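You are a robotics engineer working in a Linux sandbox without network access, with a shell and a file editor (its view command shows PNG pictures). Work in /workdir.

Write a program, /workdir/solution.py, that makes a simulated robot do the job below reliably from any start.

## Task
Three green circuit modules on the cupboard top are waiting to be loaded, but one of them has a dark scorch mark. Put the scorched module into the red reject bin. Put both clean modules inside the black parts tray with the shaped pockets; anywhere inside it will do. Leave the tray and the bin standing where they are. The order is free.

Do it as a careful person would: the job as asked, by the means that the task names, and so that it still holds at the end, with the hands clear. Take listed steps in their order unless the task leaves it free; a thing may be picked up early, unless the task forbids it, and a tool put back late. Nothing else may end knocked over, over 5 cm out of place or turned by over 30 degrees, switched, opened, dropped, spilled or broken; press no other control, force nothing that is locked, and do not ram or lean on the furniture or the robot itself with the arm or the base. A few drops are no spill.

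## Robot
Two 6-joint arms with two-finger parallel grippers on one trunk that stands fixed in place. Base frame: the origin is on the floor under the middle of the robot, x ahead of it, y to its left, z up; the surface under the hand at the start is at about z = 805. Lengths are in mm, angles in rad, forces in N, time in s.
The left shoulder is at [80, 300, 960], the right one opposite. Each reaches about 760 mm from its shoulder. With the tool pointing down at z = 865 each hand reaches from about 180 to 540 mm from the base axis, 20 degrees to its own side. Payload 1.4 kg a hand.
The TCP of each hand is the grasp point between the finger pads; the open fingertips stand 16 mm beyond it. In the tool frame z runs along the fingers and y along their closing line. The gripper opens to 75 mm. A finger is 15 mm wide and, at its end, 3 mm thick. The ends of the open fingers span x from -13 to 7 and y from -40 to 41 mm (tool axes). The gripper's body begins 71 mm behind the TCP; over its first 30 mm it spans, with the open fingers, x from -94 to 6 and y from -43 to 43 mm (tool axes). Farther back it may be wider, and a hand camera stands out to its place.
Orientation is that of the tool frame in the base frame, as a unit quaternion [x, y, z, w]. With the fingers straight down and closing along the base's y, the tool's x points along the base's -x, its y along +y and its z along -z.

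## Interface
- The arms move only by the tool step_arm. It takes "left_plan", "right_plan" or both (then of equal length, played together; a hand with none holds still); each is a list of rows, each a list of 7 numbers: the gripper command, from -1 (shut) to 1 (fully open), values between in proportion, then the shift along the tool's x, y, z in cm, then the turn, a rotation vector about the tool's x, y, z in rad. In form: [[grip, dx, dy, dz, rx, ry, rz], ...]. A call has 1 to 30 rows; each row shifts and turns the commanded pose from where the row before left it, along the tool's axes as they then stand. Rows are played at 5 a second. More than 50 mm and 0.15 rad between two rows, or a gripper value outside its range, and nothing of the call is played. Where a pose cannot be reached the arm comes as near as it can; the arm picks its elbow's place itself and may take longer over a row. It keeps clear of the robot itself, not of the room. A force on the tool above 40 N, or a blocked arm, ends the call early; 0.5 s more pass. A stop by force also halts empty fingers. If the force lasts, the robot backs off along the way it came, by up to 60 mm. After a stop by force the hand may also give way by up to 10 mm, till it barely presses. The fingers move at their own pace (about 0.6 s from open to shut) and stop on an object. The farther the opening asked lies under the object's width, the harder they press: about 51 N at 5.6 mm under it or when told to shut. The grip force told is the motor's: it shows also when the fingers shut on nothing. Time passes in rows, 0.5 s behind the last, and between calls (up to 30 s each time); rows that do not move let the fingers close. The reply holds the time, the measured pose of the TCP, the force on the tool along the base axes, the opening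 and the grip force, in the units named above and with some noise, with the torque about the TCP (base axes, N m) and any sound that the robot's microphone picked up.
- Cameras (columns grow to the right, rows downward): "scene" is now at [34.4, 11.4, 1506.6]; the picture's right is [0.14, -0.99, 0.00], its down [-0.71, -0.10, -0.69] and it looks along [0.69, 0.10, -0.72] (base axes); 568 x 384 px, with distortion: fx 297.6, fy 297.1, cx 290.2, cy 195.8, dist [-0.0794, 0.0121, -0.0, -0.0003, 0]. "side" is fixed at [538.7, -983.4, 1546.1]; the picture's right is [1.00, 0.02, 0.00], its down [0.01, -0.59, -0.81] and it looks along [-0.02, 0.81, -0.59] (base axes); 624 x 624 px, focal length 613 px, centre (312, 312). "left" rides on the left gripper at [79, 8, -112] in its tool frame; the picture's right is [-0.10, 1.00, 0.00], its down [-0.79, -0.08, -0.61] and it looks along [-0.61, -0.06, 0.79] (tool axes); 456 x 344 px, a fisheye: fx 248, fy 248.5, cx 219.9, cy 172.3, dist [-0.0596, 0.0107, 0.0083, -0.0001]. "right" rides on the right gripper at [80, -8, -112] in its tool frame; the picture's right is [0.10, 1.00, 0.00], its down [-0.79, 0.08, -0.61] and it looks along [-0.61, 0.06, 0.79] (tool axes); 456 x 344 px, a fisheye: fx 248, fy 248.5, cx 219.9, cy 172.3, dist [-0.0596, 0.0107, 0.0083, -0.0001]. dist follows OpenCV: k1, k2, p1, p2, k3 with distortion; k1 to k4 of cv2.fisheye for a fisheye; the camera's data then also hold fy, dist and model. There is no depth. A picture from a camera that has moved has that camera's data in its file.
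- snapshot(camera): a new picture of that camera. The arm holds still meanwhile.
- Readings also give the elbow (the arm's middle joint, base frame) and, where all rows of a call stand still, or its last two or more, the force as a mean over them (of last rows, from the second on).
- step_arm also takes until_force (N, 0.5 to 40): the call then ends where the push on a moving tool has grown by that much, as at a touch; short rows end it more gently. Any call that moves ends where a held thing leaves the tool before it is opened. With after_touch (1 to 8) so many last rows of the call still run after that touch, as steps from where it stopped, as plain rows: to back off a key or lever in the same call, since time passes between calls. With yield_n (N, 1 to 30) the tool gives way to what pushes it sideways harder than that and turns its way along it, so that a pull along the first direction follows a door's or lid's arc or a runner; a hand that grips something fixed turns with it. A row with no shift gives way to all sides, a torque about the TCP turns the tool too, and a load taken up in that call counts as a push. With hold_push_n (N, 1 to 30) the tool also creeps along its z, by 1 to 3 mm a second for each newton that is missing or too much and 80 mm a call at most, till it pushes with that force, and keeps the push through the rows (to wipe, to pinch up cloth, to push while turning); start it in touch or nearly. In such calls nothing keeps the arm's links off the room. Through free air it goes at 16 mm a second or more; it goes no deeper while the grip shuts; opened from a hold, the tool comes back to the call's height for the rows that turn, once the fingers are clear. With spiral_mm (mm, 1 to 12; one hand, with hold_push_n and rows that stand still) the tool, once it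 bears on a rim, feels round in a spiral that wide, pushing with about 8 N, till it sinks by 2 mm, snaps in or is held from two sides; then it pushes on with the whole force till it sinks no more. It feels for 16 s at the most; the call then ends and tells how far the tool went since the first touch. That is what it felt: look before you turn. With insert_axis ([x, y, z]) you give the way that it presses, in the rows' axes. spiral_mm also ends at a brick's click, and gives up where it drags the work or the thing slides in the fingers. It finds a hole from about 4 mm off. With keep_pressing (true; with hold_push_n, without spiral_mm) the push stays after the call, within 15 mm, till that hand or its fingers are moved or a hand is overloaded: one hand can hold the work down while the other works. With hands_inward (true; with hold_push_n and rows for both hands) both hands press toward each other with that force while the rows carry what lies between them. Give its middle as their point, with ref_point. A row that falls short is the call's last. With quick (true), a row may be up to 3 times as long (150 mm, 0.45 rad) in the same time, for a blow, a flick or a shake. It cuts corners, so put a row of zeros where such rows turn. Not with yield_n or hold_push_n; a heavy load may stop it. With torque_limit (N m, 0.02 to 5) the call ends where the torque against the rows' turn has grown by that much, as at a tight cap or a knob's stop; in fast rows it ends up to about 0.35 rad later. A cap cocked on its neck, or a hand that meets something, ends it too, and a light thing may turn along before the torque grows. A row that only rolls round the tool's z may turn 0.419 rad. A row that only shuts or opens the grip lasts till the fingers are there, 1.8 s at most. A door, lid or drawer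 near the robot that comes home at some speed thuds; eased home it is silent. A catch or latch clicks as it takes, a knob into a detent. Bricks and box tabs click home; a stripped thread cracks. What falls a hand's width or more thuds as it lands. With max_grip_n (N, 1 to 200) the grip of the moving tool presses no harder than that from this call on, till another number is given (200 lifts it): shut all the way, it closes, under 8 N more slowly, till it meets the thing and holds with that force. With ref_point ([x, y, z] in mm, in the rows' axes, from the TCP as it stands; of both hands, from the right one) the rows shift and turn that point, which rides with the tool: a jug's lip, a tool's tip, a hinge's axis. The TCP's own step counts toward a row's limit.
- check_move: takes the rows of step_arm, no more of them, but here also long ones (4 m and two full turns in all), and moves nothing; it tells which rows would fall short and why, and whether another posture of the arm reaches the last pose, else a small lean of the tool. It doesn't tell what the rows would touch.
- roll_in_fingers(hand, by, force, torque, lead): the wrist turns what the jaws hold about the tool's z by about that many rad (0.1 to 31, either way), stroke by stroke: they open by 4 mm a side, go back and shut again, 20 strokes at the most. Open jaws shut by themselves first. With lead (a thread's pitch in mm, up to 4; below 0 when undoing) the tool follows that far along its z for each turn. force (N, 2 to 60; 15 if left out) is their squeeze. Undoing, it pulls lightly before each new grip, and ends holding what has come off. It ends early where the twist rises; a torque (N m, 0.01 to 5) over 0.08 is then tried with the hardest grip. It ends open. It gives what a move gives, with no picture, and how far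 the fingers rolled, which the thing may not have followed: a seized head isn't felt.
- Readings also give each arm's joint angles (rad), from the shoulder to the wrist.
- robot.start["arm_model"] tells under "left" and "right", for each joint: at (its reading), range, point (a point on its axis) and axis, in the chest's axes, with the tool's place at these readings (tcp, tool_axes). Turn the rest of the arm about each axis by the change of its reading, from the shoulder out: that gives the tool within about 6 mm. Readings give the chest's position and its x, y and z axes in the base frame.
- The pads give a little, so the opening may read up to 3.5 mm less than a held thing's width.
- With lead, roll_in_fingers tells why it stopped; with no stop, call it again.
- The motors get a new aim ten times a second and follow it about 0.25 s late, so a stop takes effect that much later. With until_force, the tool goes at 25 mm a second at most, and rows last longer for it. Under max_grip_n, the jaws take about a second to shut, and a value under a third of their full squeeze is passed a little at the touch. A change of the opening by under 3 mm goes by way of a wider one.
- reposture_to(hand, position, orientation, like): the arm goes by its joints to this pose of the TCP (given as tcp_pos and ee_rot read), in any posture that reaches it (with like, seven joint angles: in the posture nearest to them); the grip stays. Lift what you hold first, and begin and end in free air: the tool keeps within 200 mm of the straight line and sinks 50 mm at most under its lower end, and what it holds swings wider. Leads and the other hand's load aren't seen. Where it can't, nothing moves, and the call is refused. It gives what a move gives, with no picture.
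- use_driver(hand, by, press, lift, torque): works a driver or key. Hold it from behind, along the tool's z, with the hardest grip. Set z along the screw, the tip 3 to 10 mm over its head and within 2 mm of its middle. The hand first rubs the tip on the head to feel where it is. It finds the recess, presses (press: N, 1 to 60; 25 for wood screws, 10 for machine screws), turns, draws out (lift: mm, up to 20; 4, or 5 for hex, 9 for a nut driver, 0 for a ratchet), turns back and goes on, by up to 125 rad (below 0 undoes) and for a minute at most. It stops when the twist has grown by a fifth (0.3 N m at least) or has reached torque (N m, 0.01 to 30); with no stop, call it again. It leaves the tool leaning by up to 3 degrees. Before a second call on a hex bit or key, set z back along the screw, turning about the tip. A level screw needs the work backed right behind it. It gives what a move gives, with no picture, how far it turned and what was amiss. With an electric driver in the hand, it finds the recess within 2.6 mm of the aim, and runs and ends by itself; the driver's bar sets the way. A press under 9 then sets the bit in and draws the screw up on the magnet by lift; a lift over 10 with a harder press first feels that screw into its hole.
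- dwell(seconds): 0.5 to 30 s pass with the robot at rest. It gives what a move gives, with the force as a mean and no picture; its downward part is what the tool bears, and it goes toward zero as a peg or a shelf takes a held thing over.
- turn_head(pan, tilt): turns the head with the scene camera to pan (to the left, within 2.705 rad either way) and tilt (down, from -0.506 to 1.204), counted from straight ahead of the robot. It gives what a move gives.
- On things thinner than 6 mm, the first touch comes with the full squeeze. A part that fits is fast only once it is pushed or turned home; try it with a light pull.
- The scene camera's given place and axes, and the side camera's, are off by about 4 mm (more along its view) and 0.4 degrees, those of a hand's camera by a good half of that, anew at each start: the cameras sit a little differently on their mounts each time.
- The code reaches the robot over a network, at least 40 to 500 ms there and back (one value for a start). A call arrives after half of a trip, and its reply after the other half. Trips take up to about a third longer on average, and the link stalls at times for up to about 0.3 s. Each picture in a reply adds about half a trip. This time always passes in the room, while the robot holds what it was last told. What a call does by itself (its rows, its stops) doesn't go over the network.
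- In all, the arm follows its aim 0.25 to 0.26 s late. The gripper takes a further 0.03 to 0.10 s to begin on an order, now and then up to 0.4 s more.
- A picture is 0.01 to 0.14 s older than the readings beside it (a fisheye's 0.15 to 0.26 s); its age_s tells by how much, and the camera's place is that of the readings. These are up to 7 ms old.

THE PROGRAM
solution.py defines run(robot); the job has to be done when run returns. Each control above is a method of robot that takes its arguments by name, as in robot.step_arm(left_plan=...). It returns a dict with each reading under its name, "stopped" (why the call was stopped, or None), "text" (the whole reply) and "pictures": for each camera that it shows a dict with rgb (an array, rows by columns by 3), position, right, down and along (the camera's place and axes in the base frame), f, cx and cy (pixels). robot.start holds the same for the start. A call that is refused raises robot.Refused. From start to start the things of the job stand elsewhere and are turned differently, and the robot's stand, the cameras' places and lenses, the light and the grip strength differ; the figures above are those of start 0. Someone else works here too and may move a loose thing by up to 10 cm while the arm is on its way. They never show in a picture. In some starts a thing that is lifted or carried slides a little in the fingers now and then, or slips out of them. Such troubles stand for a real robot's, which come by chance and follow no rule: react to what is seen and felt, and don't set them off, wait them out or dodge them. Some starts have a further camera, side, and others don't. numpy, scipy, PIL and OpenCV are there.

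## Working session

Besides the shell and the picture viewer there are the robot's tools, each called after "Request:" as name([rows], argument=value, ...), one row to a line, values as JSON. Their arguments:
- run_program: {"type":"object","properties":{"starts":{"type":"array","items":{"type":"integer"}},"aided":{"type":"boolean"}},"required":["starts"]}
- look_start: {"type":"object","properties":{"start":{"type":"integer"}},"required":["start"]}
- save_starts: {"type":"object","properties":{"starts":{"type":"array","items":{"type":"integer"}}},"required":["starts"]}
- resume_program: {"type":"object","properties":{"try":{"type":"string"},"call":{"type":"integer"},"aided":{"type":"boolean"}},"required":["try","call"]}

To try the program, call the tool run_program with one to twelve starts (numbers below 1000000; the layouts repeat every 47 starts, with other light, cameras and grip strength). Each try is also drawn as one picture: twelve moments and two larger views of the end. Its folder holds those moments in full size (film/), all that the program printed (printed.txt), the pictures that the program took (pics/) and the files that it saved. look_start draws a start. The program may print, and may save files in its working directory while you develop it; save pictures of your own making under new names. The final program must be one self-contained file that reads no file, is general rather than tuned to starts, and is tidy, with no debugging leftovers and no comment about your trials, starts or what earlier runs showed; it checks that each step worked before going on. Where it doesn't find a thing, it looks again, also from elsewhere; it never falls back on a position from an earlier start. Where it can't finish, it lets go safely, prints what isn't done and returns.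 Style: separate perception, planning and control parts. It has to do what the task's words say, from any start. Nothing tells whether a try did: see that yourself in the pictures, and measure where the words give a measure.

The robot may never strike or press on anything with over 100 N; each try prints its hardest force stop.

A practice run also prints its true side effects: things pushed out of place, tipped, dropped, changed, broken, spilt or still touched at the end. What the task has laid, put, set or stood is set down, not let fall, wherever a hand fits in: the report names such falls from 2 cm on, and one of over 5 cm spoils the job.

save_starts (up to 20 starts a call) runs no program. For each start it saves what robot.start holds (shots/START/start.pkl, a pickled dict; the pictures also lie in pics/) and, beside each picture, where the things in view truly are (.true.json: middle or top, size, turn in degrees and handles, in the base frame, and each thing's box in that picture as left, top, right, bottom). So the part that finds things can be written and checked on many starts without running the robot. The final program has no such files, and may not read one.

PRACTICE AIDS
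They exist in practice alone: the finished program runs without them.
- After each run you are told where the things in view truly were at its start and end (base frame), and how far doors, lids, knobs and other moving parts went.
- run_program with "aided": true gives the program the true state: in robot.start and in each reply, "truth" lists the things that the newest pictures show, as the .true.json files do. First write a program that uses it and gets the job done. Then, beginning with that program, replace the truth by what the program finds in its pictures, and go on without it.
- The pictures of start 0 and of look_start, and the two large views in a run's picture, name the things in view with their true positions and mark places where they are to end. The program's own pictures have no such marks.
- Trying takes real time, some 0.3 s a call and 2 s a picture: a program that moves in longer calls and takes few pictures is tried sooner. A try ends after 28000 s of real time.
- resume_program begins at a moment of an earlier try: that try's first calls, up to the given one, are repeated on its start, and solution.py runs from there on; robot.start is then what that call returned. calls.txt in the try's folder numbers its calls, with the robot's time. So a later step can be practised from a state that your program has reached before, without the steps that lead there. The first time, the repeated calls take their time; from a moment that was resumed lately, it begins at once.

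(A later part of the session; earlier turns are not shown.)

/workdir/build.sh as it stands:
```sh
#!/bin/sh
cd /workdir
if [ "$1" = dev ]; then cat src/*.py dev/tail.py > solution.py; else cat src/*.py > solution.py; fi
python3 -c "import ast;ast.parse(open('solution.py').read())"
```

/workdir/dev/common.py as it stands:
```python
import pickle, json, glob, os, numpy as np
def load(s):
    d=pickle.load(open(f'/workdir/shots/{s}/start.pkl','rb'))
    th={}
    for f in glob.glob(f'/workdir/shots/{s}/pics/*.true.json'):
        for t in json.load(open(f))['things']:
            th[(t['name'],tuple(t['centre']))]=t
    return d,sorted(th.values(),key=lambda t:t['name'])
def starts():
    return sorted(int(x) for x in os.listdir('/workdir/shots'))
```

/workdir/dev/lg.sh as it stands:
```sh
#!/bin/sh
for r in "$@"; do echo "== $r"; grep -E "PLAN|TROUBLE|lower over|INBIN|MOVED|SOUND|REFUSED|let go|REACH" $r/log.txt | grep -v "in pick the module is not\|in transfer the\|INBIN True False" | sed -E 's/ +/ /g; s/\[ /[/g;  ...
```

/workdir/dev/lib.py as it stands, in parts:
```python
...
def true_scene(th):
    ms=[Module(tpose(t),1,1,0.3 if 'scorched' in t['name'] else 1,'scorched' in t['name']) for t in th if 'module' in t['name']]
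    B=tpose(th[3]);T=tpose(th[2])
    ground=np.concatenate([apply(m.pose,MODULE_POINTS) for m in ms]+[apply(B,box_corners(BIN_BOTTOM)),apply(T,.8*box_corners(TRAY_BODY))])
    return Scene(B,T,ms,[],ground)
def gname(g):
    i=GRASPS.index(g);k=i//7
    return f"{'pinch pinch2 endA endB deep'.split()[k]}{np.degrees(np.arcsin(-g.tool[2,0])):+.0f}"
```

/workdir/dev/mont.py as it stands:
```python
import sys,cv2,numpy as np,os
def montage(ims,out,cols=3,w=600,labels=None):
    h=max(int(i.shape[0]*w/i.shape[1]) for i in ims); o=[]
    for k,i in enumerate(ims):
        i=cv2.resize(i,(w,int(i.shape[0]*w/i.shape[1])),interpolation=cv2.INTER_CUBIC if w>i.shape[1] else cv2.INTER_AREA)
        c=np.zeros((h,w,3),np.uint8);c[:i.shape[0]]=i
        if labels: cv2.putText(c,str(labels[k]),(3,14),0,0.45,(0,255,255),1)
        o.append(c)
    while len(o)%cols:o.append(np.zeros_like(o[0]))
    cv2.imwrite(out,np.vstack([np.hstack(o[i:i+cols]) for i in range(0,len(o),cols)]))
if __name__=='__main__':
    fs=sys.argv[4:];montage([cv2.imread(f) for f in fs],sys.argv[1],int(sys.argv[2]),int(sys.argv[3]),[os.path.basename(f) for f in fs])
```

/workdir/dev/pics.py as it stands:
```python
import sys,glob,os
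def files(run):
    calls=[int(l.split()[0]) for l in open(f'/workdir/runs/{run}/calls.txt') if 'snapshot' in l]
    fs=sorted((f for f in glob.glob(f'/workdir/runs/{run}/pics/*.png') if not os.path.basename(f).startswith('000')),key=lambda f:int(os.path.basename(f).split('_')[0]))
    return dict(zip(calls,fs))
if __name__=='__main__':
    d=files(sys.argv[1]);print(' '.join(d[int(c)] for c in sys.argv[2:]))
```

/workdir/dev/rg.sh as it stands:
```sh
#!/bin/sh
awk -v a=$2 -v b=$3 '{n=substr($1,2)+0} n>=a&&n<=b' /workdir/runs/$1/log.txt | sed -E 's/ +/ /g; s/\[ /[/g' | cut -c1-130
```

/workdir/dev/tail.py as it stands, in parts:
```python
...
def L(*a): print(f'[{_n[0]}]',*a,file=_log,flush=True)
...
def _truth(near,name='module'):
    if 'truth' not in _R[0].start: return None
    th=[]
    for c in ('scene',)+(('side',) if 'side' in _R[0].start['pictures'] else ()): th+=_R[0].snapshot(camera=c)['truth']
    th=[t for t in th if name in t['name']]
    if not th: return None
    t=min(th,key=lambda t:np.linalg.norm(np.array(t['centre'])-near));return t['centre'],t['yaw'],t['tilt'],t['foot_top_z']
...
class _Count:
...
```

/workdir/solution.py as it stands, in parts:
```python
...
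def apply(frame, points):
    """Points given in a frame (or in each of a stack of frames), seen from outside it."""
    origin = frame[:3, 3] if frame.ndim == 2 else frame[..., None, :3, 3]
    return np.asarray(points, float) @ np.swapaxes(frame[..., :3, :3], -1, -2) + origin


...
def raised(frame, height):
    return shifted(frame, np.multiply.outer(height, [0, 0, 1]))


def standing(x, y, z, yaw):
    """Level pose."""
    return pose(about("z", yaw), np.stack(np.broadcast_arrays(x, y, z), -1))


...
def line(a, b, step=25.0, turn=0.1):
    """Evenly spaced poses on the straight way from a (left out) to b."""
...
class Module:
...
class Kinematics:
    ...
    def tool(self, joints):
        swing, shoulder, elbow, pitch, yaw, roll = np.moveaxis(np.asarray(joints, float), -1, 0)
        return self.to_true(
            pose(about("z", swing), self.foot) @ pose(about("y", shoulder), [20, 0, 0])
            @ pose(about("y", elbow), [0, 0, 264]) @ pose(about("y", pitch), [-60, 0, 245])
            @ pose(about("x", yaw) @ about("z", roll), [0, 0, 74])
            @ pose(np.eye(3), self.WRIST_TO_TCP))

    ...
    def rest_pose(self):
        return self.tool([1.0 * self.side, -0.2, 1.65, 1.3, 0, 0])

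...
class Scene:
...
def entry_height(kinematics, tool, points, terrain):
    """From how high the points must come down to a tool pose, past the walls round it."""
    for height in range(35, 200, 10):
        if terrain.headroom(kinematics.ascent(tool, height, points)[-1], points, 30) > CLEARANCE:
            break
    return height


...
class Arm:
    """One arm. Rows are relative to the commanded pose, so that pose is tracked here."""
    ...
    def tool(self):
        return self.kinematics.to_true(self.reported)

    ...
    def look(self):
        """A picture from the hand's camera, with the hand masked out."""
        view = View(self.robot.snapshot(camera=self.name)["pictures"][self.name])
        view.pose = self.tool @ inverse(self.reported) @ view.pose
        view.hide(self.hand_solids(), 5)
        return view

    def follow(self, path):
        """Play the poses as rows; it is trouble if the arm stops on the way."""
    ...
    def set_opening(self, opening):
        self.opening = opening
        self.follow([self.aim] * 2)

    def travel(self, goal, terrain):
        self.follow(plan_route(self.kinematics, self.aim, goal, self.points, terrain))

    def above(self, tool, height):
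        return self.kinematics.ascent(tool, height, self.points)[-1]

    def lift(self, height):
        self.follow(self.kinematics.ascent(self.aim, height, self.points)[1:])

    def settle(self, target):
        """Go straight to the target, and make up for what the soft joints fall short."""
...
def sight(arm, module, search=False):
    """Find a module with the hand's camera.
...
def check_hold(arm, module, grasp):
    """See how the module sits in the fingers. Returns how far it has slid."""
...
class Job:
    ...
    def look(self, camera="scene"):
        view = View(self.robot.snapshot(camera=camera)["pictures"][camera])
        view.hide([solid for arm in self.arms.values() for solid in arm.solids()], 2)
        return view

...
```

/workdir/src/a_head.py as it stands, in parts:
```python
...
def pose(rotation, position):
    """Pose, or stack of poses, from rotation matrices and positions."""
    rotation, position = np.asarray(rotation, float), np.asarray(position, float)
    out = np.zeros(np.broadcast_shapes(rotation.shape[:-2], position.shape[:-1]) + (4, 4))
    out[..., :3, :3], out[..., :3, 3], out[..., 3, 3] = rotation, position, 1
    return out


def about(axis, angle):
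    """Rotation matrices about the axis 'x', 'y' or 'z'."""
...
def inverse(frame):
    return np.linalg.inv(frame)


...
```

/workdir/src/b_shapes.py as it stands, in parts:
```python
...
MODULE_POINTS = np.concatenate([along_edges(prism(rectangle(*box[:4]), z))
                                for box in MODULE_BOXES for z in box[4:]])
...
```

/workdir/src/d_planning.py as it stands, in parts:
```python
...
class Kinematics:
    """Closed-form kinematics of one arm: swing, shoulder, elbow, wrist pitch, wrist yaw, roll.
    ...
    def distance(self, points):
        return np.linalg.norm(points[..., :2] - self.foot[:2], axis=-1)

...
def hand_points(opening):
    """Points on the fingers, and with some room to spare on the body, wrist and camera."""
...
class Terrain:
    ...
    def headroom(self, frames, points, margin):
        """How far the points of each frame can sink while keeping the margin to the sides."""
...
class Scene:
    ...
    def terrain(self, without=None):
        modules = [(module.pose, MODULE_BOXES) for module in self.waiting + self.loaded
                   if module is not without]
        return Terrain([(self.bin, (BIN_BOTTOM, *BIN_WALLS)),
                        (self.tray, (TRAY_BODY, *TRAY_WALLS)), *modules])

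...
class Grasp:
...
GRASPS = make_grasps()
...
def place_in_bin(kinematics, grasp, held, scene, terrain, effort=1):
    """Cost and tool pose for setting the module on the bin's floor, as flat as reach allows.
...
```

View /workdir/start0/pics/000_scene.png

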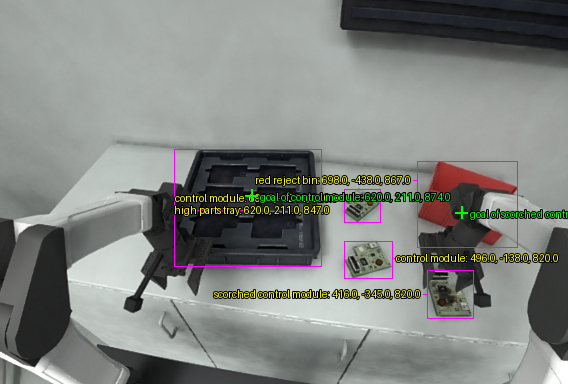

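```bash
cd /workdir && ./build.sh && sh dev/lg.sh runs/016_start15 runs/016_start21 runs/016_start13 runs/016_start20; grep -h "hold slid" runs/016_*/log.txt | awk '{printf "%.0f/%s ", $4,$6}'
```

```text
== runs/016_start15
[8] left c [371 -121 805 -110] $19 endA+24 None
[24] TROUBLE in follow the left arm stopped: stopped in row 14 (left hand): the held thing left the tool; the commanded pose is now the measured one
[28] let go
[34] INBIN False True
[47] INBIN False True
[49] INBIN False True
[53] INBIN False True
[55] INBIN False True
[57] right S [391 -292 805 53] $8 pinch+12 None
[87] lower over -4.088324039730878 pred [533 -475 824] yaw -88 tilt 7 low 802 true ([535, -463, 827], -88, 3, [809, 844])
[92] INBIN True True
[98] INBIN True True
[111] INBIN False True
[113] INBIN False True
[117] INBIN False True
[119] INBIN True True
[121] right c [572 -164 805 57] $31 endB+42 None
[135] TROUBLE in follow the right arm stopped: stopped in row 8 (right hand): the held thing left the tool; the commanded pose is now the measured one
[139] let go
[145] INBIN True True
[158] INBIN False True
[160] INBIN False True
[164] INBIN False True
[166] INBIN True True
[168] left c [554 -161 805 58] $27 endB+42 None
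[191] lower over -8.89724988934745 pred [537 228 877] yaw 138 tilt 1 low 861 true ([530, 218, 888], 137, 2, [871, 905])
[200] INBIN True True
[213] INBIN False True
[215] INBIN False True
[219] INBIN False True
[221] INBIN True True
[223] none
== runs/016_start21
[8] left c [408 3 805 13 ] $4 pinch+0 None
[35] lower over -2.636152777631196 pred [438 373 883] yaw 114 tilt 0 low 869 true ([441, 373, 886], 115, 0, [871, 902])
[42] right S [429 -143 805 177] $22 endA+0 None
[53] TROUBLE in follow the right arm stopped: stopped in row 18 (right hand): the held thing left the tool; the commanded pose is now the measured one
[57] let go
[63] INBIN False True
[77] INBIN False True
[80] INBIN False True
[84] INBIN False True
[86] INBIN False True
[88] Slide left c [653 -3 805 -92] $12 [-146 58 -0 ]
[102] INBIN False True
[116] INBIN False True
[119] INBIN False True
[123] INBIN False True
[125] INBIN False True
[127] Slide left c [655 -3 805 -92] $12 [-166 52 -0 ]
[143] INBIN False True
[157] INBIN False True
[160] INBIN False True
[164] INBIN False True
[166] INBIN False True
[168] Slide left c [656 -3 805 -92] $12 [-151 61 -0 ]
[183] INBIN False True
[196] INBIN False True
[198] INBIN False True
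[202] INBIN False True
[204] INBIN False True
[206] Slide left c [657 -3 805 -92] $12 [-162 62 -0 ]
[222] INBIN False True
[236] INBIN False True
[239] INBIN False True
[243] INBIN False True
[245] INBIN False True
[247] Slide left c [657 -2 805 -92] $12 [-147 42 -0 ]
[261] INBIN False True
[275] INBIN False True
[278] INBIN False True
[282] INBIN False True
[284] INBIN False True
[286] Slide left c [659 -3 805 -92] $13 [-161 59 -0 ]
[300] INBIN False True
[314] INBIN False True
[317] INBIN False True
[321] INBIN False True
[323] INBIN False True
[325] Slide left c [661 -3 805 -92] $13 [-147 61 -0 ]
[339] INBIN False True
[353] INBIN False True
[356] INBIN False True
[360] INBIN False True
[362] INBIN False True
[364] Slide left c [663 -3 805 -92] $13 [-159 55 -0 ]
[379] INBIN False True
[392] INBIN False True
[394] INBIN False True
[398] INBIN False True
[400] INBIN False True
[402] Slide left c [664 -3 805 -93] $14 [-163 55 -0 ]
[417] INBIN False True
[431] INBIN False True
[434] INBIN False True
[438] INBIN False True
[440] INBIN False True
[442] Slide left c [595 22 805 -92] $6 [-120 47 -0 ]
[458] INBIN False True
[472] INBIN False True
[474] INBIN False True
[478] INBIN False True
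[480] INBIN False True
[482] none
== runs/016_start13
[8] left c [365 85 805 -81] $10 pinch+24 None
[29] lower over -1.0182395503388761 pred [547 537 886] yaw 79 tilt 3 low 868 true ([532, 522, 886], 80, 1, [870, 903])
[36] right S [415 -92 805 -162] $25 endA+12 None
[61] lower over -0.7242683175295497 pred [728 -153 860] yaw -81 tilt 52 low 807 true ([710, -153, 855], -79, 35, [809, 900])
[66] INBIN True True
[70] left c [617 117 805 -59] $46 endA+42 None
[86] TROUBLE in follow the left arm stopped: stopped in row 1 (left hand): the held thing left the tool; the commanded pose is now the measured one
[90] let go
[94] left c [625 123 805 -60] $66 endA+42 None
[120] lower over -1.52853769161959 pred [620 398 884 ] yaw -94 tilt 1 low 868 true ([610, 391, 887], -94, 1, [871, 903])
[127] none
== runs/016_start20
[8] left c [451 -205 805 125] $27 pinch2+42 None
[11] TROUBLE in pick out of reach for this grasp
[14] let go
[19] right c [451 -205 805 125] $34 endB+0 [455 -60 805 64]
[40] lower over 1.273938541077655 pred [457 -58 821] yaw 65 tilt 1 low 806 true ([465, -69, 824], 66, 5, [803, 844])
[47] right S [459 -398 805 156] $21 endA+0 None
[76] lower over -16.782392097648085 pred [627 -436 841] yaw -67 tilt 45 low 791 true ([610, -450, 845], -66, 20, [809, 882])
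[81] INBIN True True
[85] left c [464 -68 805 66] $13 pinch+0 None
[108] lower over -4.115905928450502 pred [516 239 882] yaw 92 tilt 1 low 867 true ([519, 238, 887], 92, 1, [871, 903])
[115] right c [615 -222 805 38] $48 pinch+24 [540 -147 805 -20]
[117] TROUBLE in sight not where it was seen
[120] let go
[124] right c [615 -222 805 38] $51 pinch+34 [540 -147 805 -20]
[146] lower over -3.1465241448451025 pred [548 -144 817 ] yaw -21 tilt 2 low 799 true ([560, -154, 827], -19, 6, [805, 848])
[153] left c [555 -153 805 -19] $28 pinch+42 None
[156] TROUBLE in pick out of reach for this grasp
[159] let go
[163] right c [555 -153 805 -19] $46 pinch+42 None
[184] lower over 0.5391842349154103 pred [562 -152 820] yaw -20 tilt 2 low 803 true ([567, -159, 820], -19, 0, [805, 835])
[187] let go
[191] right c [560 -162 805 -17] $53 pinch+34 [470 -146 805 -35]
[212] lower over -3.140677194106047 pred [473 -145 816] yaw -35 tilt 1 low 801 true ([481, -148, 821], -33, 1, [805, 837])
[219] left c [478 -146 805 -33] $25 pinch+34 None
[241] lower over -1.9554655376857681 pred [652 275 884] yaw 2 tilt 2 low 868 true ([655, 274, 888], 3, 2, [871, 905])
[248] none
2/15.6 5/15.5 5/45.4 14/45.4 6/45.4 3/15.3 9/15.2 0/15.2 3/15.6 1/15.6 2/15.6 1/15.6 6/15.4 1/15.4 3/15.5 1/15.5 2/15.9 0/15.9 1/15.4 1/15.4 2/15.4 2/15.4 4/45.4 2/45.4 37/46.4 5/45.5 2/45.5 3/15.2 1/15.2 2/15.6 4/15.4 3/45.3 6/45.2 1/45.2 2/15.7 1/15.7 10/45.3 1/15.6 4/15.5 4/45.1 2/45.1 1/45.1 2/15.4 1/15.4 4/45.7 2/45.7 4/45.3 3/45.3 3/15.7 1/15.7 4/46.0 1/46.0 1/15.5 2/15.5 4/15.3 4/15.3 4/45.8 2/45.8 2/45.4 2/45.4 4/15.6 0/15.6 4/15.3 1/15.3 0/15.4 4/15.3 0/15.3 3/15.5 1/15.5 3/15.6 7/15.5 1/15.5 4/45.5 1/15.6 2/15.6 1/15.8 1/15.8 5/45.7 0/45.7 2/15.6 1/15.6 2/15.7 5/15.7 5/45.5 0/45.5 3/15.4 3/15.4 
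```

```bash
cd /workdir && python3 dev/mont.py view/fd.png 3 600 $(python3 dev/pics.py 016_start15 32 53 55) $(python3 dev/pics.py 016_start21 63 84) runs/017_start21/pics/083_right.png
```

```text
(no output)
```

View /workdir/view/fd.png

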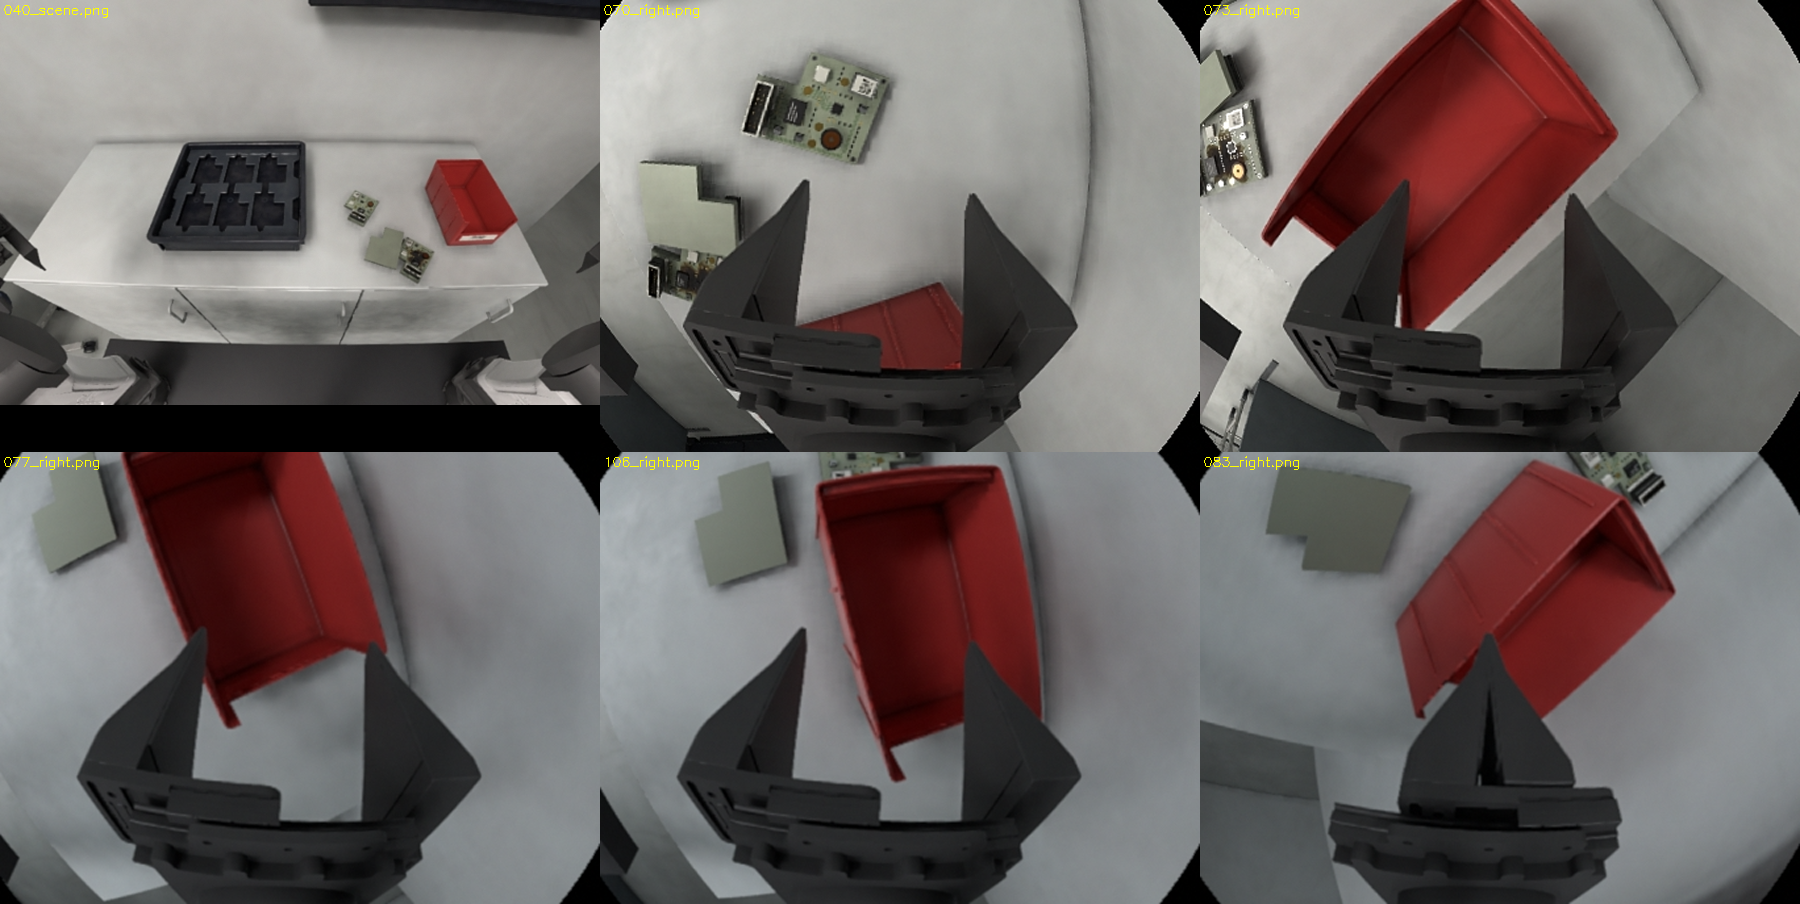

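```bash
cd /workdir/dev && cat t6.py; cat > t13.py <<'E'
from lib import *
import sys
arms={'l':Kinematics(1),'r':Kinematics(-1)}
for s in map(int,sys.argv[1:]):
    sc=true_scene(load(s)[1]);m=[m for m in sc.waiting if m.scorched][0];sc.waiting=[m];ter=sc.terrain(m)
    h=min(arms,key=lambda h:arms[h].distance(sc.bin[:3,3]));k=arms[h];o=f'{s} {h} d{k.distance(sc.bin[:3,3]):.0f} far{max(min(a.distance(w.pose[:3,3]) for a in arms.values()) for w in true_scene(load(s)[1]).waiting):.0f}'
    for nm,gs in (('pinch',[GRASPS[i] for i in (0,2,4,7,9,11)]),('end',[GRASPS[i] for i in (14,16,18,28,29)])):
        c,T,g=min(((*place_in_bin(k,g,inverse(g.tool),sc,ter,2),g) for g in gs),key=lambda x:x[0]);P=T@inverse(g.tool)
        mg=max([k for k in range(0,31,2) if ter.headroom(P,MODULE_POINTS,k)>-1],default=-1)
        o+=f' | {gname(g)} ${c:.0f} spare {ter.headroom(T,hand_points(g.parting),8):.0f} tilt {np.degrees(np.arccos(P[2,2])):.0f} m{mg}'
    print(o,flush=True)
E
(OMP_NUM_THREADS=1 python3 t13.py $(seq 0 16) > o1.txt & OMP_NUM_THREADS=1 python3 t13.py $(seq 17 33) > o2.txt; wait); cat o1.txt o2.txt
```

```text
from lib import *
import sys,time
for s in map(int,sys.argv[1:]):
    sc=true_scene(load(s)[1]);m=[m for m in sc.waiting if m.scorched][0];ter=sc.terrain(m);k=Kinematics(1 if sc.bin[1,3]>0 else -1);R=[];t0=time.time()
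    for g in GRASPS:
        c,T=place_in_bin(k,g,inverse(g.tool),sc,ter);R.append((c+g.cost,g))
    R.sort(key=lambda r:r[0]);o=f'{s:2d} d{k.distance(sc.bin[:3,3]):.0f} {time.time()-t0:.0f}s';seen=set()
    for c0,g in R:
        n=gname(g).rstrip('+-0123456789') + ('2' if '2+' in gname(g) or '2-' in gname(g) else '')
        if n in seen or len(seen)>2: continue
        seen.add(n);c,T=place_in_bin(k,g,inverse(g.tool),sc,ter,3);P=T@inverse(g.tool)
        mg=max([j for j in range(0,31,2) if ter.headroom(P,MODULE_POINTS,j)>-1]+[-1])
        o+=f" | {gname(g):9s} ${c0:3.0f}>{c+g.cost:3.0f} spare {ter.headroom(T,hand_points(g.parting),8):3.0f} tilt {np.degrees(np.arccos(P[2,2])):2.0f} side {T[2,1]:5.2f} top {apply(P,[0,0,15])[2]-824:2.0f} m{mg} q{np.degrees(k.joints(T)[4]):.0f} r{k.reserve(T):.0f}"
    print(o,flush=True)
0 r d653 far661 | pinch2-25 $21 spare 12 tilt 70 m20 | endA+0 $15 spare 27 tilt 48 m22
1 r d616 far568 | pinch2+24 $9 spare 16 tilt 24 m20 | endA+0 $14 spare 70 tilt 35 m20
2 r d683 far542 | pinch2-25 $54 spare 6 tilt 65 m16 | endA+0 $16 spare 14 tilt 54 m22
3 r d761 far589 | pinch2+0 $48 spare 16 tilt 70 m10 | deep-12 $21 spare 13 tilt 79 m26
4 r d746 far645 | pinch2-25 $97 spare -3 tilt 66 m18 | deep-12 $30 spare 9 tilt 76 m24
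5 r d728 far663 | pinch2-25 $88 spare -1 tilt 75 m14 | deep-12 $19 spare 13 tilt 75 m22
6 r d674 far617 | pinch2+24 $20 spare 12 tilt 30 m18 | deep+0 $17 spare 16 tilt 58 m22
7 r d613 far664 | pinch2+0 $14 spare 18 tilt 38 m22 | endA+0 $14 spare 40 tilt 43 m22
8 r d701 far712 | pinch2-25 $65 spare 3 tilt 69 m24 | deep+0 $17 spare 16 tilt 57 m22
9 r d567 far559 | pinch2+0 $8 spare 19 tilt 24 m20 | deep+0 $13 spare 38 tilt 40 m20
10 r d653 far647 | pinch+24 $20 spare 14 tilt 31 m16 | deep+0 $17 spare 13 tilt 56 m22
11 r d591 far634 | pinch2+24 $9 spare 12 tilt 10 m20 | endA+0 $13 spare 45 tilt 40 m20
12 r d639 far700 | pinch2-25 $19 spare 13 tilt 66 m30 | endA+0 $14 spare 39 tilt 46 m22
13 r d679 far577 | pinch2-25 $51 spare 5 tilt 66 m20 | endA+0 $16 spare 14 tilt 53 m24
14 r d749 far558 | pinch2-25 $109 spare -6 tilt 74 m20 | deep-12 $37 spare 6 tilt 77 m30
15 r d517 far528 | pinch+24 $6 spare 17 tilt 10 m20 | endA+24 $14 spare 23 tilt 11 m20
16 r d576 far616 | pinch2+24 $6 spare 12 tilt 12 m20 | deep+0 $13 spare 38 tilt 40 m20
17 r d652 far582 | pinch2-25 $17 spare 12 tilt 48 m26 | endA+24 $18 spare 50 tilt 25 m18
18 r d622 far531 | pinch2+0 $14 spare 12 tilt 38 m22 | endA+0 $14 spare 40 tilt 42 m22
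19 r d749 far594 | pinch2-25 $108 spare -6 tilt 69 m16 | deep-12 $32 spare 8 tilt 80 m30
20 r d610 far565 | pinch2+24 $9 spare 21 tilt 15 m18 | deep+0 $14 spare 37 tilt 41 m20
21 r d611 far668 | pinch2+24 $11 spare 17 tilt 15 m18 | endA+0 $13 spare 35 tilt 40 m20
22 r d631 far616 | pinch2+0 $16 spare 14 tilt 41 m20 | endA+0 $14 spare 40 tilt 43 m22
23 r d705 far584 | pinch2+0 $37 spare 13 tilt 56 m12 | deep+0 $19 spare 13 tilt 63 m22
24 r d559 far430 | pinch+24 $7 spare 31 tilt 13 m20 | endA+0 $13 spare 37 tilt 37 m20
25 r d609 far698 | pinch2+0 $12 spare 21 tilt 33 m22 | deep+0 $13 spare 38 tilt 40 m20
26 r d585 far590 | pinch2+0 $7 spare 15 tilt 19 m20 | deep+0 $13 spare 39 tilt 38 m20
27 r d689 far601 | pinch2-25 $48 spare 5 tilt 68 m18 | endA+0 $16 spare 13 tilt 55 m24
28 r d625 far607 | pinch2+24 $10 spare 24 tilt 25 m20 | deep+0 $15 spare 39 tilt 41 m20
29 r d686 far692 | pinch2-25 $32 spare 14 tilt 69 m22 | endA+0 $16 spare 14 tilt 49 m24
30 r d710 far568 | pinch2-25 $71 spare 2 tilt 71 m22 | deep+0 $17 spare 14 tilt 60 m26
31 r d685 far680 | pinch2-25 $53 spare 7 tilt 63 m18 | endA+0 $16 spare 14 tilt 53 m22
32 r d693 far614 | pinch2-25 $24 spare 13 tilt 71 m20 | deep+0 $16 spare 14 tilt 51 m20
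33 r d624 far715 | pinch2+0 $13 spare 13 tilt 30 m24 | endA+0 $14 spare 40 tilt 44 m20
```

```bash
cd /workdir && for r in runs/009* runs/01[0-6]*; do grep -E "PLAN|held thing left" $r/log.txt | grep -B1 "TROUBLE in follow" | grep PLAN | sed "s|^|$r |" | cut -c1-120; done; for r in runs/009* runs/01[0-6]*; do grep -h "PLAN Tr" $r/log.txt; done | grep -oE "(pinch|end|deep)" | sort | uniq -c; sh dev/rg.sh 016_start21 42 57;  sh dev/rg.sh 016_start15 16 26
```

```text
runs/011_start14 [96] PLAN Transfer left S [459.9 -65.  805.  109.8] $43 endA-25 None
runs/016_start13 [70] PLAN Transfer left c [617.3 117.6 805.  -59.4] $46 endA+42 None
runs/016_start14 [35] PLAN Transfer right S [ 425.1 -122.3  805.   -80.1] $58 pinch+0 [433.6 -75.5 805.  -22.7]
runs/016_start15 [8] PLAN Transfer left c [ 371.4 -121.7  805.  -110.5] $19 endA+24 None
runs/016_start15 [121] PLAN Transfer right c [ 572.8 -164.7  805.    57.5] $31 endB+42 None
runs/016_start21 [42] PLAN Transfer right S [ 429.1 -143.   805.   177.2] $22 endA+0 None
      4 deep
     25 end
     71 pinch
[42] containers 0.95 0.93
[42] SURVEY bin [658.8 -186.6 805. 2.3] tray [515.4 366.9 805. 68.7]
[42] wait [653.8 -3.3 805. -92.1] m0.87 s1.00 sh0.97 t0
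[42] wait [429.1 -143. 805. 177.2] m0.86 s1.00 sh0.31 t0
[42] load [438.4 374.1 865.6 114.5] m0.85 s1.00 sh0.91 t1
[42] PLAN Transfer right S [429.1 -143. 805. 177.2] $22 endA+0 None
[43] move 20 [440.8 -188.5 902.2] lag [-2.1 -0.3 3.2] F [-7.7, -1.9, -2.3] w 74.9
[44] align m0.86 s0.82 [-3. -7.5 0.2 -3.7 0.6 1.8]
[44] align m0.86 s0.82 [-0.3 -1.4 0.2 -3.7 0.6 1.8]
[44] sight shift [-3.6 -1.4 2.8] skew [0.6 -3.7 1.8]
[45] move 4 [445.5 -188.6 868.8] lag [2.6 -0.4 5.9] F [-0.2, 0.8, 1.5] w 74.9
[46] align m0.84 s0.85 [-0.4 -0.8 0.9 -0.2 0.7 -0.2]
[46] sight shift [-3.1 -2. 1.8] skew [1.4 -3.8 1.7]
[47] move 3 [443.3 -189. 841.3] lag [1.9 -1. 5.8] F [0.5, 0.3, 1.4] w 74.9
[48] move 1 [442.9 -188.5 839.5] lag [1.9 -1.1 5.9] F [0.4, 0.2, 1.5] w 74.9
[48] settle err [0. -0.3 0.5] ang 0.6 lead [-1.9 0.9 -5.4] res 28
[49] align m0.84 s0.81 [0.1 -2.8 1.1 -1.2 0.6 0.2]
[49] sight shift [-2.9 -4.2 1.5] skew [2. -5.1 1.8]
[50] move 2 [443.3 -190.5 839. ] lag [2.1 -0.9 5.7] F [0.1, -0.2, 2.0] w 45.5
[51] move 3 [438.6 -191. 866.2] lag [-2.6 -1.4 -9.1] F [0.4, -0.2, -3.5] w 45.5
[52] fingers m0.85 [3.4 -0.3 -1.4 0.2 -1.6 -0.5]
[52] hold slid 3.5060753991397036 w 45.5
[53] TROUBLE in follow the right arm stopped: stopped in row 18 (right hand): the held thing left the tool; the commanded pose is 
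[53] TROUBLE in transfer the right arm stopped: stopped in row 18 (right hand): the held thing left the tool; the commanded pose i
[54] move 2 [576.8 -193.6 1054. ] lag [0. 0. -0.2] F [2.7, 0.8, 1.1] w 0.0
[55] move 2 [576. -194.1 1053.9] lag [-0.8 -0.5 -0.3] F [-0.7, 0.0, -0.2] w 74.9
[56] move 4 [567. -194.7 1070.7] lag [1.7 -0.3 -5.1] F [5.3, 0.5, 0.9] w 74.9
[57] move 3 [563.6 -195.7 1118.3] lag [-0.4 -1.1 2. ] F [-3.8, -0.8, -2.9] w 74.9
[57] let go
[16] move 1 [415.7 -123. 846.1] lag [1.7 1.6 -1.7] F [-2.4, 1.9, -1.1] w 75.0
[16] settle err [1.6 -2.4 6. ] ang 0.2 lead [-0.1 -4. 7.7] res 14
[17] align m0.86 s0.75 [-0. -0.6 0.4 0.4 -0.1 0. ]
[17] sight shift [4.9 15.3 -5.2] skew [-2.5 1.4 1.3]
[18] move 1 [413. -119.4 833.4] lag [0.1 3.4 -9.4] F [11.0, -12.4, -0.5] w 75.0
[19] move 1 [414.4 -120.9 842. ] lag [0.6 2.9 -6.1] F [-2.9, 6.3, -2.3] w 75.0
[20] move 1 [414.4 -121. 842.2] lag [0.9 2.6 -4.3] F [0.5, 0.2, -0.6] w 75.0
[20] settle err [0.3 -0.4 2.2] ang 1.0 lead [-0.6 -2.9 6.5] res 16
[21] move 2 [413.9 -121.1 843.5] lag [0.4 2.5 -3. ] F [-0.5, 0.5, 0.2] w 45.3
[22] move 3 [413.7 -120.7 888.1] lag [0.2 2.9 -0.4] F [-7.6, 10.8, -3.2] w 45.3
[23] fingers m0.85 [1.3 -1.3 2.2 0.4 -4.5 -0.1]
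[23] hold slid 10.37152825482656 w 45.3
[24] TROUBLE in follow the left arm stopped: stopped in row 14 (left hand): the held thing left the tool; the commanded pose is no
[24] TROUBLE in transfer the left arm stopped: stopped in row 14 (left hand): the held thing left the tool; the commanded pose is 
[25] move 2 [503.6 2.8 975.4] lag [-0.7 -1.1 0.1] F [2.8, -1.8, 2.3] w 0.0
[26] move 2 [502. 3.3 969.4] lag [-2.3 -0.6 -5.9] F [4.7, -4.2, 1.0] w 74.8
```

```bash
cd /workdir/dev && cat > t14.py <<'E'
from lib import *
import sys
arms={'l':Kinematics(1),'r':Kinematics(-1)}
def mk(q,x,lean):
    lean=np.radians(lean);axes = about("z", q * np.pi / 2) @ about("y", np.pi - lean)
    p = np.array((x,44.5,14.5)) - 16 * axes[:, 2] + [0, 0, 6 * abs(np.sin(lean))];p[:2] += 4 * axes[:2, 2]
    return Grasp(pose(axes,p),15.5,0)
for s in map(int,sys.argv[1:]):
    sc=true_scene(load(s)[1]);m=[m for m in sc.waiting if m.scorched][0];sc.waiting=[m];ter=sc.terrain(m)
    h=min(arms,key=lambda h:arms[h].distance(sc.bin[:3,3]));k=arms[h];o=f'{s} {h} d{k.distance(sc.bin[:3,3]):.0f}';R=[]
    for q,x,l in product((0,2),(-32,-14,0),(-36,-24,0,24,42)):
        g=mk(q,x,l);c,T=place_in_bin(k,g,inverse(g.tool),sc,ter,2);P=T@inverse(g.tool)
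        mg=max([j for j in range(0,31,2) if ter.headroom(P,MODULE_POINTS,j)>-1],default=-1)
        R.append((c,f' | q{q} x{x} l{l} ${c:.0f} sp{ter.headroom(T,hand_points(g.parting),8):.0f} t{np.degrees(np.arccos(P[2,2])):.0f} s{T[2,1]:.2f} m{mg}'))
    R.sort();print(o+''.join(r[1] for r in R[:4]),flush=True)
E
(OMP_NUM_THREADS=1 python3 t14.py 2 3 4 5 8 13 > o1.txt & OMP_NUM_THREADS=1 python3 t14.py 14 19 23 27 30 31 > o2.txt; wait); cat o1.txt o2.txt
```

```text
2 r d683 | q2 x-32 l-24 $19 sp12 t78 s-0.13 m30 | q2 x-32 l0 $22 sp13 t57 s-0.17 m18 | q2 x-32 l-36 $22 sp12 t82 s-0.35 m30 | q0 x-32 l42 $40 sp17 t60 s0.70 m18
3 r d761 | q2 x-32 l24 $37 sp15 t57 s-0.27 m12 | q2 x-14 l0 $48 sp16 t70 s-0.24 m10 | q0 x0 l24 $49 sp23 t69 s0.93 m18 | q0 x-14 l24 $50 sp23 t71 s0.94 m18
4 r d746 | q2 x-32 l0 $58 sp1 t66 s-0.42 m18 | q2 x-32 l-36 $58 sp8 t75 s-0.78 m18 | q2 x-32 l-24 $59 sp5 t78 s-0.63 m20 | q0 x-32 l42 $66 sp5 t65 s0.81 m20
5 r d728 | q2 x-32 l-24 $41 sp7 t79 s-0.48 m20 | q2 x-32 l-36 $44 sp9 t87 s-0.54 m16 | q2 x-32 l0 $58 sp6 t62 s-0.47 m12 | q0 x-32 l42 $62 sp11 t63 s0.78 m12
8 r d701 | q2 x-32 l-24 $28 sp11 t76 s-0.47 m26 | q2 x-32 l-36 $29 sp11 t85 s-0.48 m30 | q2 x-32 l0 $43 sp5 t63 s-0.43 m26 | q0 x-32 l42 $44 sp12 t63 s0.75 m18
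13 r d679 | q2 x-32 l-24 $19 sp12 t77 s-0.08 m28 | q2 x-32 l0 $22 sp12 t55 s-0.38 m22 | q2 x-32 l-36 $22 sp12 t82 s-0.33 m26 | q0 x-32 l42 $38 sp12 t66 s0.64 m18
14 r d749 | q2 x-32 l-24 $65 sp3 t81 s-0.64 m28 | q2 x-32 l-36 $69 sp2 t85 s-0.67 m20 | q0 x-32 l42 $77 sp2 t73 s0.77 m18 | q2 x-32 l0 $79 sp-4 t66 s-0.58 m20
19 r d749 | q2 x-32 l-24 $64 sp4 t77 s-0.71 m24 | q2 x-32 l-36 $66 sp5 t82 s-0.77 m24 | q0 x-32 l42 $73 sp3 t71 s0.78 m20 | q2 x-32 l0 $75 sp-4 t68 s-0.51 m26
23 r d705 | q2 x-32 l0 $29 sp13 t54 s-0.36 m16 | q2 x-32 l-24 $29 sp12 t75 s-0.35 m16 | q2 x-32 l24 $33 sp16 t37 s-0.43 m14 | q2 x-32 l-36 $34 sp11 t86 s-0.23 m14
27 r d689 | q2 x-32 l-24 $21 sp13 t74 s-0.30 m22 | q2 x-32 l-36 $22 sp13 t84 s-0.31 m26 | q2 x-32 l0 $27 sp10 t56 s-0.29 m20 | q0 x-32 l42 $46 sp16 t60 s0.72 m16
30 r d710 | q2 x-32 l-24 $32 sp11 t76 s-0.53 m20 | q2 x-32 l-36 $34 sp12 t84 s-0.59 m20 | q2 x-32 l0 $44 sp5 t63 s-0.42 m20 | q0 x-32 l42 $47 sp10 t64 s0.71 m18
31 r d685 | q2 x-32 l-24 $20 sp12 t79 s-0.19 m22 | q2 x-32 l0 $21 sp12 t55 s-0.35 m30 | q2 x-32 l-36 $23 sp12 t83 s-0.40 m28 | q0 x-32 l42 $36 sp12 t62 s0.65 m20
```

```bash
cd /workdir && cat dev/x7.py dev/x8.py; cat runs/017_start21/log.txt | cut -c1-150 | sed -n 1,70p
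```

```text
def run(robot):
    _R[0]=robot=_Count(robot);arm=Arm(robot,'right');arm.command=raised(arm.reported,-11.9)
    L(arm.tool[:3,3]);robot.snapshot(camera='side');robot.snapshot(camera='scene')
    arm.lift(50);arm.follow(line(arm.aim,shifted(arm.aim,[0,-60,0]),12))
    for _ in range(8): arm.follow(line(arm.aim,raised(arm.aim,-9),5))
    arm.look();robot.snapshot(camera='side');arm.lift(60)
def run(robot):
    _R[0]=robot=_Count(robot);arm=Arm(robot,'right');k=arm.kinematics
    k.shift=np.array([-2.9,-4.2,1.5]);k.skew=pose(from_vector(np.radians([2,-5.1,1.8])),[0,0,0])
    arm.command=shifted(arm.reported,[2.6,1.4,9.1]);g=[g for g in GRASPS if gname(g)=='endA+0'][0];arm.opening=0
    arm.held=pose(from_vector(np.radians([.2,-1.6,-.5])),[3.4,-.3,-1.4])@inverse(g.tool)
    sc=Scene(standing(655,-185,805,np.radians(3)),standing(513,370,805,np.radians(69)),[],[],None);ter=sc.terrain()
    c,T=place_in_bin(k,g,arm.held,sc,ter,3);h=entry_height(k,T,arm.points,ter)
    route=plan_route(k,arm.aim,arm.above(T,h),arm.points,ter);L(len(route))
    for i in range(0,len(route),2):
        arm.follow(route[i:i+2]);P=arm.tool@arm.held;c=apply(P,[0,0,15]);L(i+2,'room',ter.headroom(P,MODULE_POINTS,10),c,_truth(c));check_hold(arm,Module(P,1,1,0,True),g)
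[0] 29
[1]     move 2 [ 438.4 -190.9  891.2] lag [-2.8 -1.1 -9.2] F [-0.5, 0.8, -2.9] w 45.6
[2] 2 room 46.61115654830701 [ 423.3 -143.5  871.5] ([428.0, -143.0, 872.0], 177.0, 2, [855.0, 888.0])
[3]   fingers m0.85 [ 0.3  0.5 -0.3  0.1 -0.1 -0.1]
[3] hold slid 0.5086316962703101 w 45.6
[4]     move 2 [ 439.4 -191.3  915.4] lag [ -1.8  -1.5 -10. ] F [3.5, 1.0, -2.5] w 45.6
[5] 4 room 70.86464732330933 [ 424.8 -143.7  896. ] ([429.0, -143.0, 896.0], 177.0, 2, [879.0, 913.0])
[6]   fingers m0.86 [ 0.3  0.2  0.   0.1 -0.2 -0.1]
[6] hold slid 0.40261753291557767 w 45.6
[7]     move 2 [ 463.2 -188.7  939.5] lag [-2.9 -2.  -3.5] F [2.0, 1.0, -0.9] w 45.6
[8] 6 room 89.42438839424472 [ 443.6 -143.9  917.4] ([447.0, -143.0, 917.0], -173.0, 5, [898.0, 937.0])
[9]   fingers m0.87 [ 0.4 -0.3  0.1  0.1  0.   0. ]
[9] hold slid 0.42714154940810545 w 45.6
[10]     move 2 [ 486.2 -187.7  961.8] lag [-3.6 -2.5 -0. ] F [0.8, 0.5, 0.2] w 45.6
[11] 8 room 100.5562171840611 [ 462.  -146.8  935.9] ([465.0, -146.0, 936.0], -163.0, 13, [909.0, 963.0])
[12]   fingers m0.87 [-0.2  0.6  0.3 -0.   0.2  0.1]
[12] hold slid 0.7987644305375241 w 45.6
[13]     move 2 [ 507.5 -187.7  981.7] lag [-4.9 -2.4 -0. ] F [-6.9, -0.5, -3.8] w 45.6
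[14] 10 room 108.12791261389941 [ 480.9 -152.2  951.1] ([482.0, -151.0, 951.0], -152.0, 19, [916.0, 985.0])
[15]   fingers m0.86 [-0.5 -0.2  0.2  0.   0.5  0. ]
[15] hold slid 0.7960219940933122 w 45.6
[16]     move 2 [ 526.1 -188.9 1002.9] lag [-7.9 -2.1 -0.1] F [-6.1, -1.4, -2.8] w 46.5
[17] 12 room 116.68083224576048 [ 498.4 -160.1  967.2] ([484.0, -216.0, 828.0], -76.0, 166, [797.0, 860.0])
[18]   fingers m0.08 [-0.2  2.5 -7.1 -0.1 -3.8  0.4]
[18] TROUBLE in check_hold the module is not in the fingers as it should be
```

```bash
cd /workdir && cat > dev/x10.py <<'E'
KIND='seat'
def run(robot):
    _R[0]=robot=_Count(robot);arm=Arm(robot,'right');k=arm.kinematics;arm.command=k.rest_pose()
    m=Module(standing(429.1,-143,805,np.radians(177.2)),1,1,.3,True)
    sc=Scene(standing(655,-185,805,np.radians(3)),standing(513,370,805,np.radians(69)),[m],[],None);ter=sc.terrain(m)
    q,tips,w={'seat':(1,(-16,44.5,20),45.5),'tab':(1,(-16,31,6),53.2),'pinch':(2,(-32,44.5,14.5),15.5)}[KIND]
    axes=about('z',q*np.pi/2)@about('y',np.pi);g=Grasp(pose(axes,np.array(tips)-16*axes[:,2]),w,0);T=m.pose@g.tool
    arm.opening=g.opening;arm.travel(arm.above(T,60),sc.terrain());sight(arm,m,True);arm.follow(line(arm.aim,arm.above(T,24),12));sight(arm,m);arm.settle(T);sight(arm,m);arm.settle(T)
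    if KIND!='pinch':
        arm.set_opening(w+5.5);arm.follow(line(arm.aim,raised(arm.aim,-16),4));arm.look()
    arm.set_opening(0);arm.held=inverse(arm.tool)@m.pose;arm.look()
    arm.lift(55);check_hold(arm,m,g);L('tips',apply(inverse(arm.held),[0,0,16]))
    c,T=place_in_bin(k,g,arm.held,sc,ter,3);h=entry_height(k,T,arm.points,ter)
    arm.travel(arm.above(T,h),ter)
    for i in range(3):
        P=arm.tool@arm.held;c=apply(P,[0,0,15]);L(c,_truth(c));check_hold(arm,m,g);arm.lift(10);arm.lift(-10)
E
cat src/*.py dev/tail.py dev/x10.py > solution.py
```

```text
(no output)
```

Request:
resume_program(try="016_start21", call=42, aided=true)

```text
start 21: the program ran to its end; ended at 101 s after 28 calls; force stops 0; side effects: mod is still touched; picture: runs/021_start21/film.png
truly, at the start (base frame, mm): scorched control module middle [433.0, -142.0, 820.0], turned 177.0 degrees; red reject bin middle [660.0, -184.0, 867.0], turned 3.0 degrees; control module middle [412.0, 5.0, 820.0], turned 13.0 degrees; high parts tray middle [517.0, 371.0, 847.0], turned 69.0 degrees; control module middle [658.0, -2.0, 820.0], turned -92.0 degrees
truly, at the end (base frame, mm): scorched control module middle [632.0, -211.0, 987.0], turned -85.0 degrees; red reject bin middle [660.0, -184.0, 867.0], turned 3.0 degrees; control module middle [406.0, 11.0, 820.0], turned 13.0 degrees; high parts tray middle [517.0, 371.0, 847.0], turned 69.0 degrees; control module middle [658.0, -2.0, 820.0], turned -92.0 degrees
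```

```bash
cd /workdir && sh dev/rg.sh 021_start21 0 99; sed -i "s/^KIND=.*/KIND='tab'/" dev/x10.py; cat src/*.py dev/tail.py dev/x10.py > solution.py
```

```text
[1] move 20 [439.5 -187.3 905.2] lag [-3.4 0.9 4.2] F [1.6, 0.1, 0.9] w 74.9
[2] align m0.86 s0.84 [-3.1 -7.6 -0. -3.5 0.3 1.9]
[2] align m0.86 s0.84 [-3.6 -1.2 -0. -3.5 0.5 -4.1]
[2] sight shift [-4.3 -1.5 2.9] skew [0.3 -3.5 1.9]
[3] move 4 [443.4 -187.4 872. ] lag [0.4 0.8 7. ] F [-1.9, -0.2, 2.7] w 74.9
[4] align m0.84 s0.87 [0. -1. 1. 0.2 0.8 -0.4]
[4] sight shift [-3.2 -2.7 1.6] skew [1.1 -3.3 1.6]
[5] move 3 [442.4 -188.4 843.6] lag [-0.2 0.4 6.8] F [0.6, 0.0, 1.2] w 74.9
[6] move 1 [442.5 -188.2 841.9] lag [-0.5 0.5 7.1] F [-0.1, 0.4, 2.1] w 74.9
[6] settle err [-0.4 0.1 0.9] ang 0.6 lead [0.1 -0.4 -6.3] res 28
[7] align m0.85 s0.83 [0.5 -2.4 0.6 -0.8 0.6 0.2]
[7] sight shift [-2.5 -4.6 1.5] skew [1.7 -4.1 1.8]
[8] move 1 [443.1 -189. 841. ] lag [-0.3 0.1 6.9] F [-0.2, -0.7, 2.0] w 74.9
[8] settle err [0.2 -0.8 -0. ] ang 0.7 lead [0.5 -0.8 -7. ] res 28
[9] move 2 [443. -189.1 840.2] lag [-0.4 -0. 6.1] F [0.0, -1.1, 1.2] w 50.9
[10] move 5 [445. -188.3 833.4] lag [1.6 0.8 15.3] F [-0.6, -1.2, 6.2] w 51.0
[12] move 2 [446.1 -187.9 834.2] lag [2.7 1.2 16.1] F [0.7, -0.9, 7.1] w 45.3
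[14] move 4 [438.1 -189.3 864.8] lag [-5.3 -0.2 -8.3] F [-3.7, -1.0, -2.9] w 45.3
[15] fingers m0.85 [2.8 3.2 -0.8 0.1 -1.5 -0.4]
[15] hold slid 3.2127376456359436 w 45.3
[15] tips [-16.1 46.4 12.3]
[16] move 29 [648.9 -196.1 1060.4] lag [-2.4 -1.5 -4.9] F [-4.2, -2.5, -2.5] w 45.3
[17] [635.2 -211.6 1013.5] ([634.0, -211.0, 1005.0], -84.0, 52, [949.0, 1061.0])
[18] fingers m0.69 [-1.4 0.6 -0.6 0.1 -0.1 -0. ]
[18] hold slid 1.4404775272372206 w 45.3
[19] move 1 [648.4 -196.6 1061.8] lag [-0.9 -1.6 -14.3] F [-9.8, -2.3, -6.6] w 45.3
[20] move 1 [647.3 -197.1 1048.7] lag [-2. -2.1 -17.4] F [11.7, 2.4, 2.8] w 45.3
[21] [633.4 -212.2 1003.5] ([633.0, -211.0, 992.0], -84.0, 51, [936.0, 1047.0])
[22] fingers m0.70 [1. 0.4 1.1 0. 0. 0. ]
[22] hold slid 1.1241513997595014 w 45.3
[23] move 1 [646.9 -197. 1080.1] lag [-2.4 -2. 4. ] F [-10.7, -1.9, -5.1] w 45.3
[24] move 1 [648. -196.8 1042.9] lag [-1.3 -1.8 -23.2] F [12.7, 1.8, 4.2] w 45.3
[25] [633.7 -211.4 996.5] ([632.0, -211.0, 987.0], -85.0, 51, [932.0, 1042.0])
[26] fingers m0.70 [-0.2 0.1 -0.8 0.1 0. -0.1]
[26] hold slid 0.9471967866754412 w 45.3
[27] move 1 [648.1 -196.7 1081.6] lag [-1.2 -1.7 5.5] F [-11.6, -2.5, -5.5] w 45.3
[28] move 1 [647.3 -197.2 1042.7] lag [-2. -2.2 -23.4] F [12.5, 3.0, 3.4] w 45.3
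```

Request:
resume_program(try="016_start21", call=42, aided=true)

```text
start 21: the program ran to its end; ended at 101 s after 27 calls; force stops 0; side effects: mod is still touched; picture: runs/022_start21/film.png
truly, at the start (base frame, mm): scorched control module middle [433.0, -142.0, 820.0], turned 177.0 degrees; red reject bin middle [660.0, -184.0, 867.0], turned 3.0 degrees; control module middle [412.0, 5.0, 820.0], turned 13.0 degrees; high parts tray middle [517.0, 371.0, 847.0], turned 69.0 degrees; control module middle [658.0, -2.0, 820.0], turned -92.0 degrees
truly, at the end (base frame, mm): scorched control module middle [633.0, -211.0, 1002.0], turned -84.0 degrees; red reject bin middle [660.0, -184.0, 867.0], turned 3.0 degrees; control module middle [406.0, 11.0, 820.0], turned 13.0 degrees; high parts tray middle [517.0, 371.0, 847.0], turned 69.0 degrees; control module middle [658.0, -2.0, 820.0], turned -92.0 degrees
```

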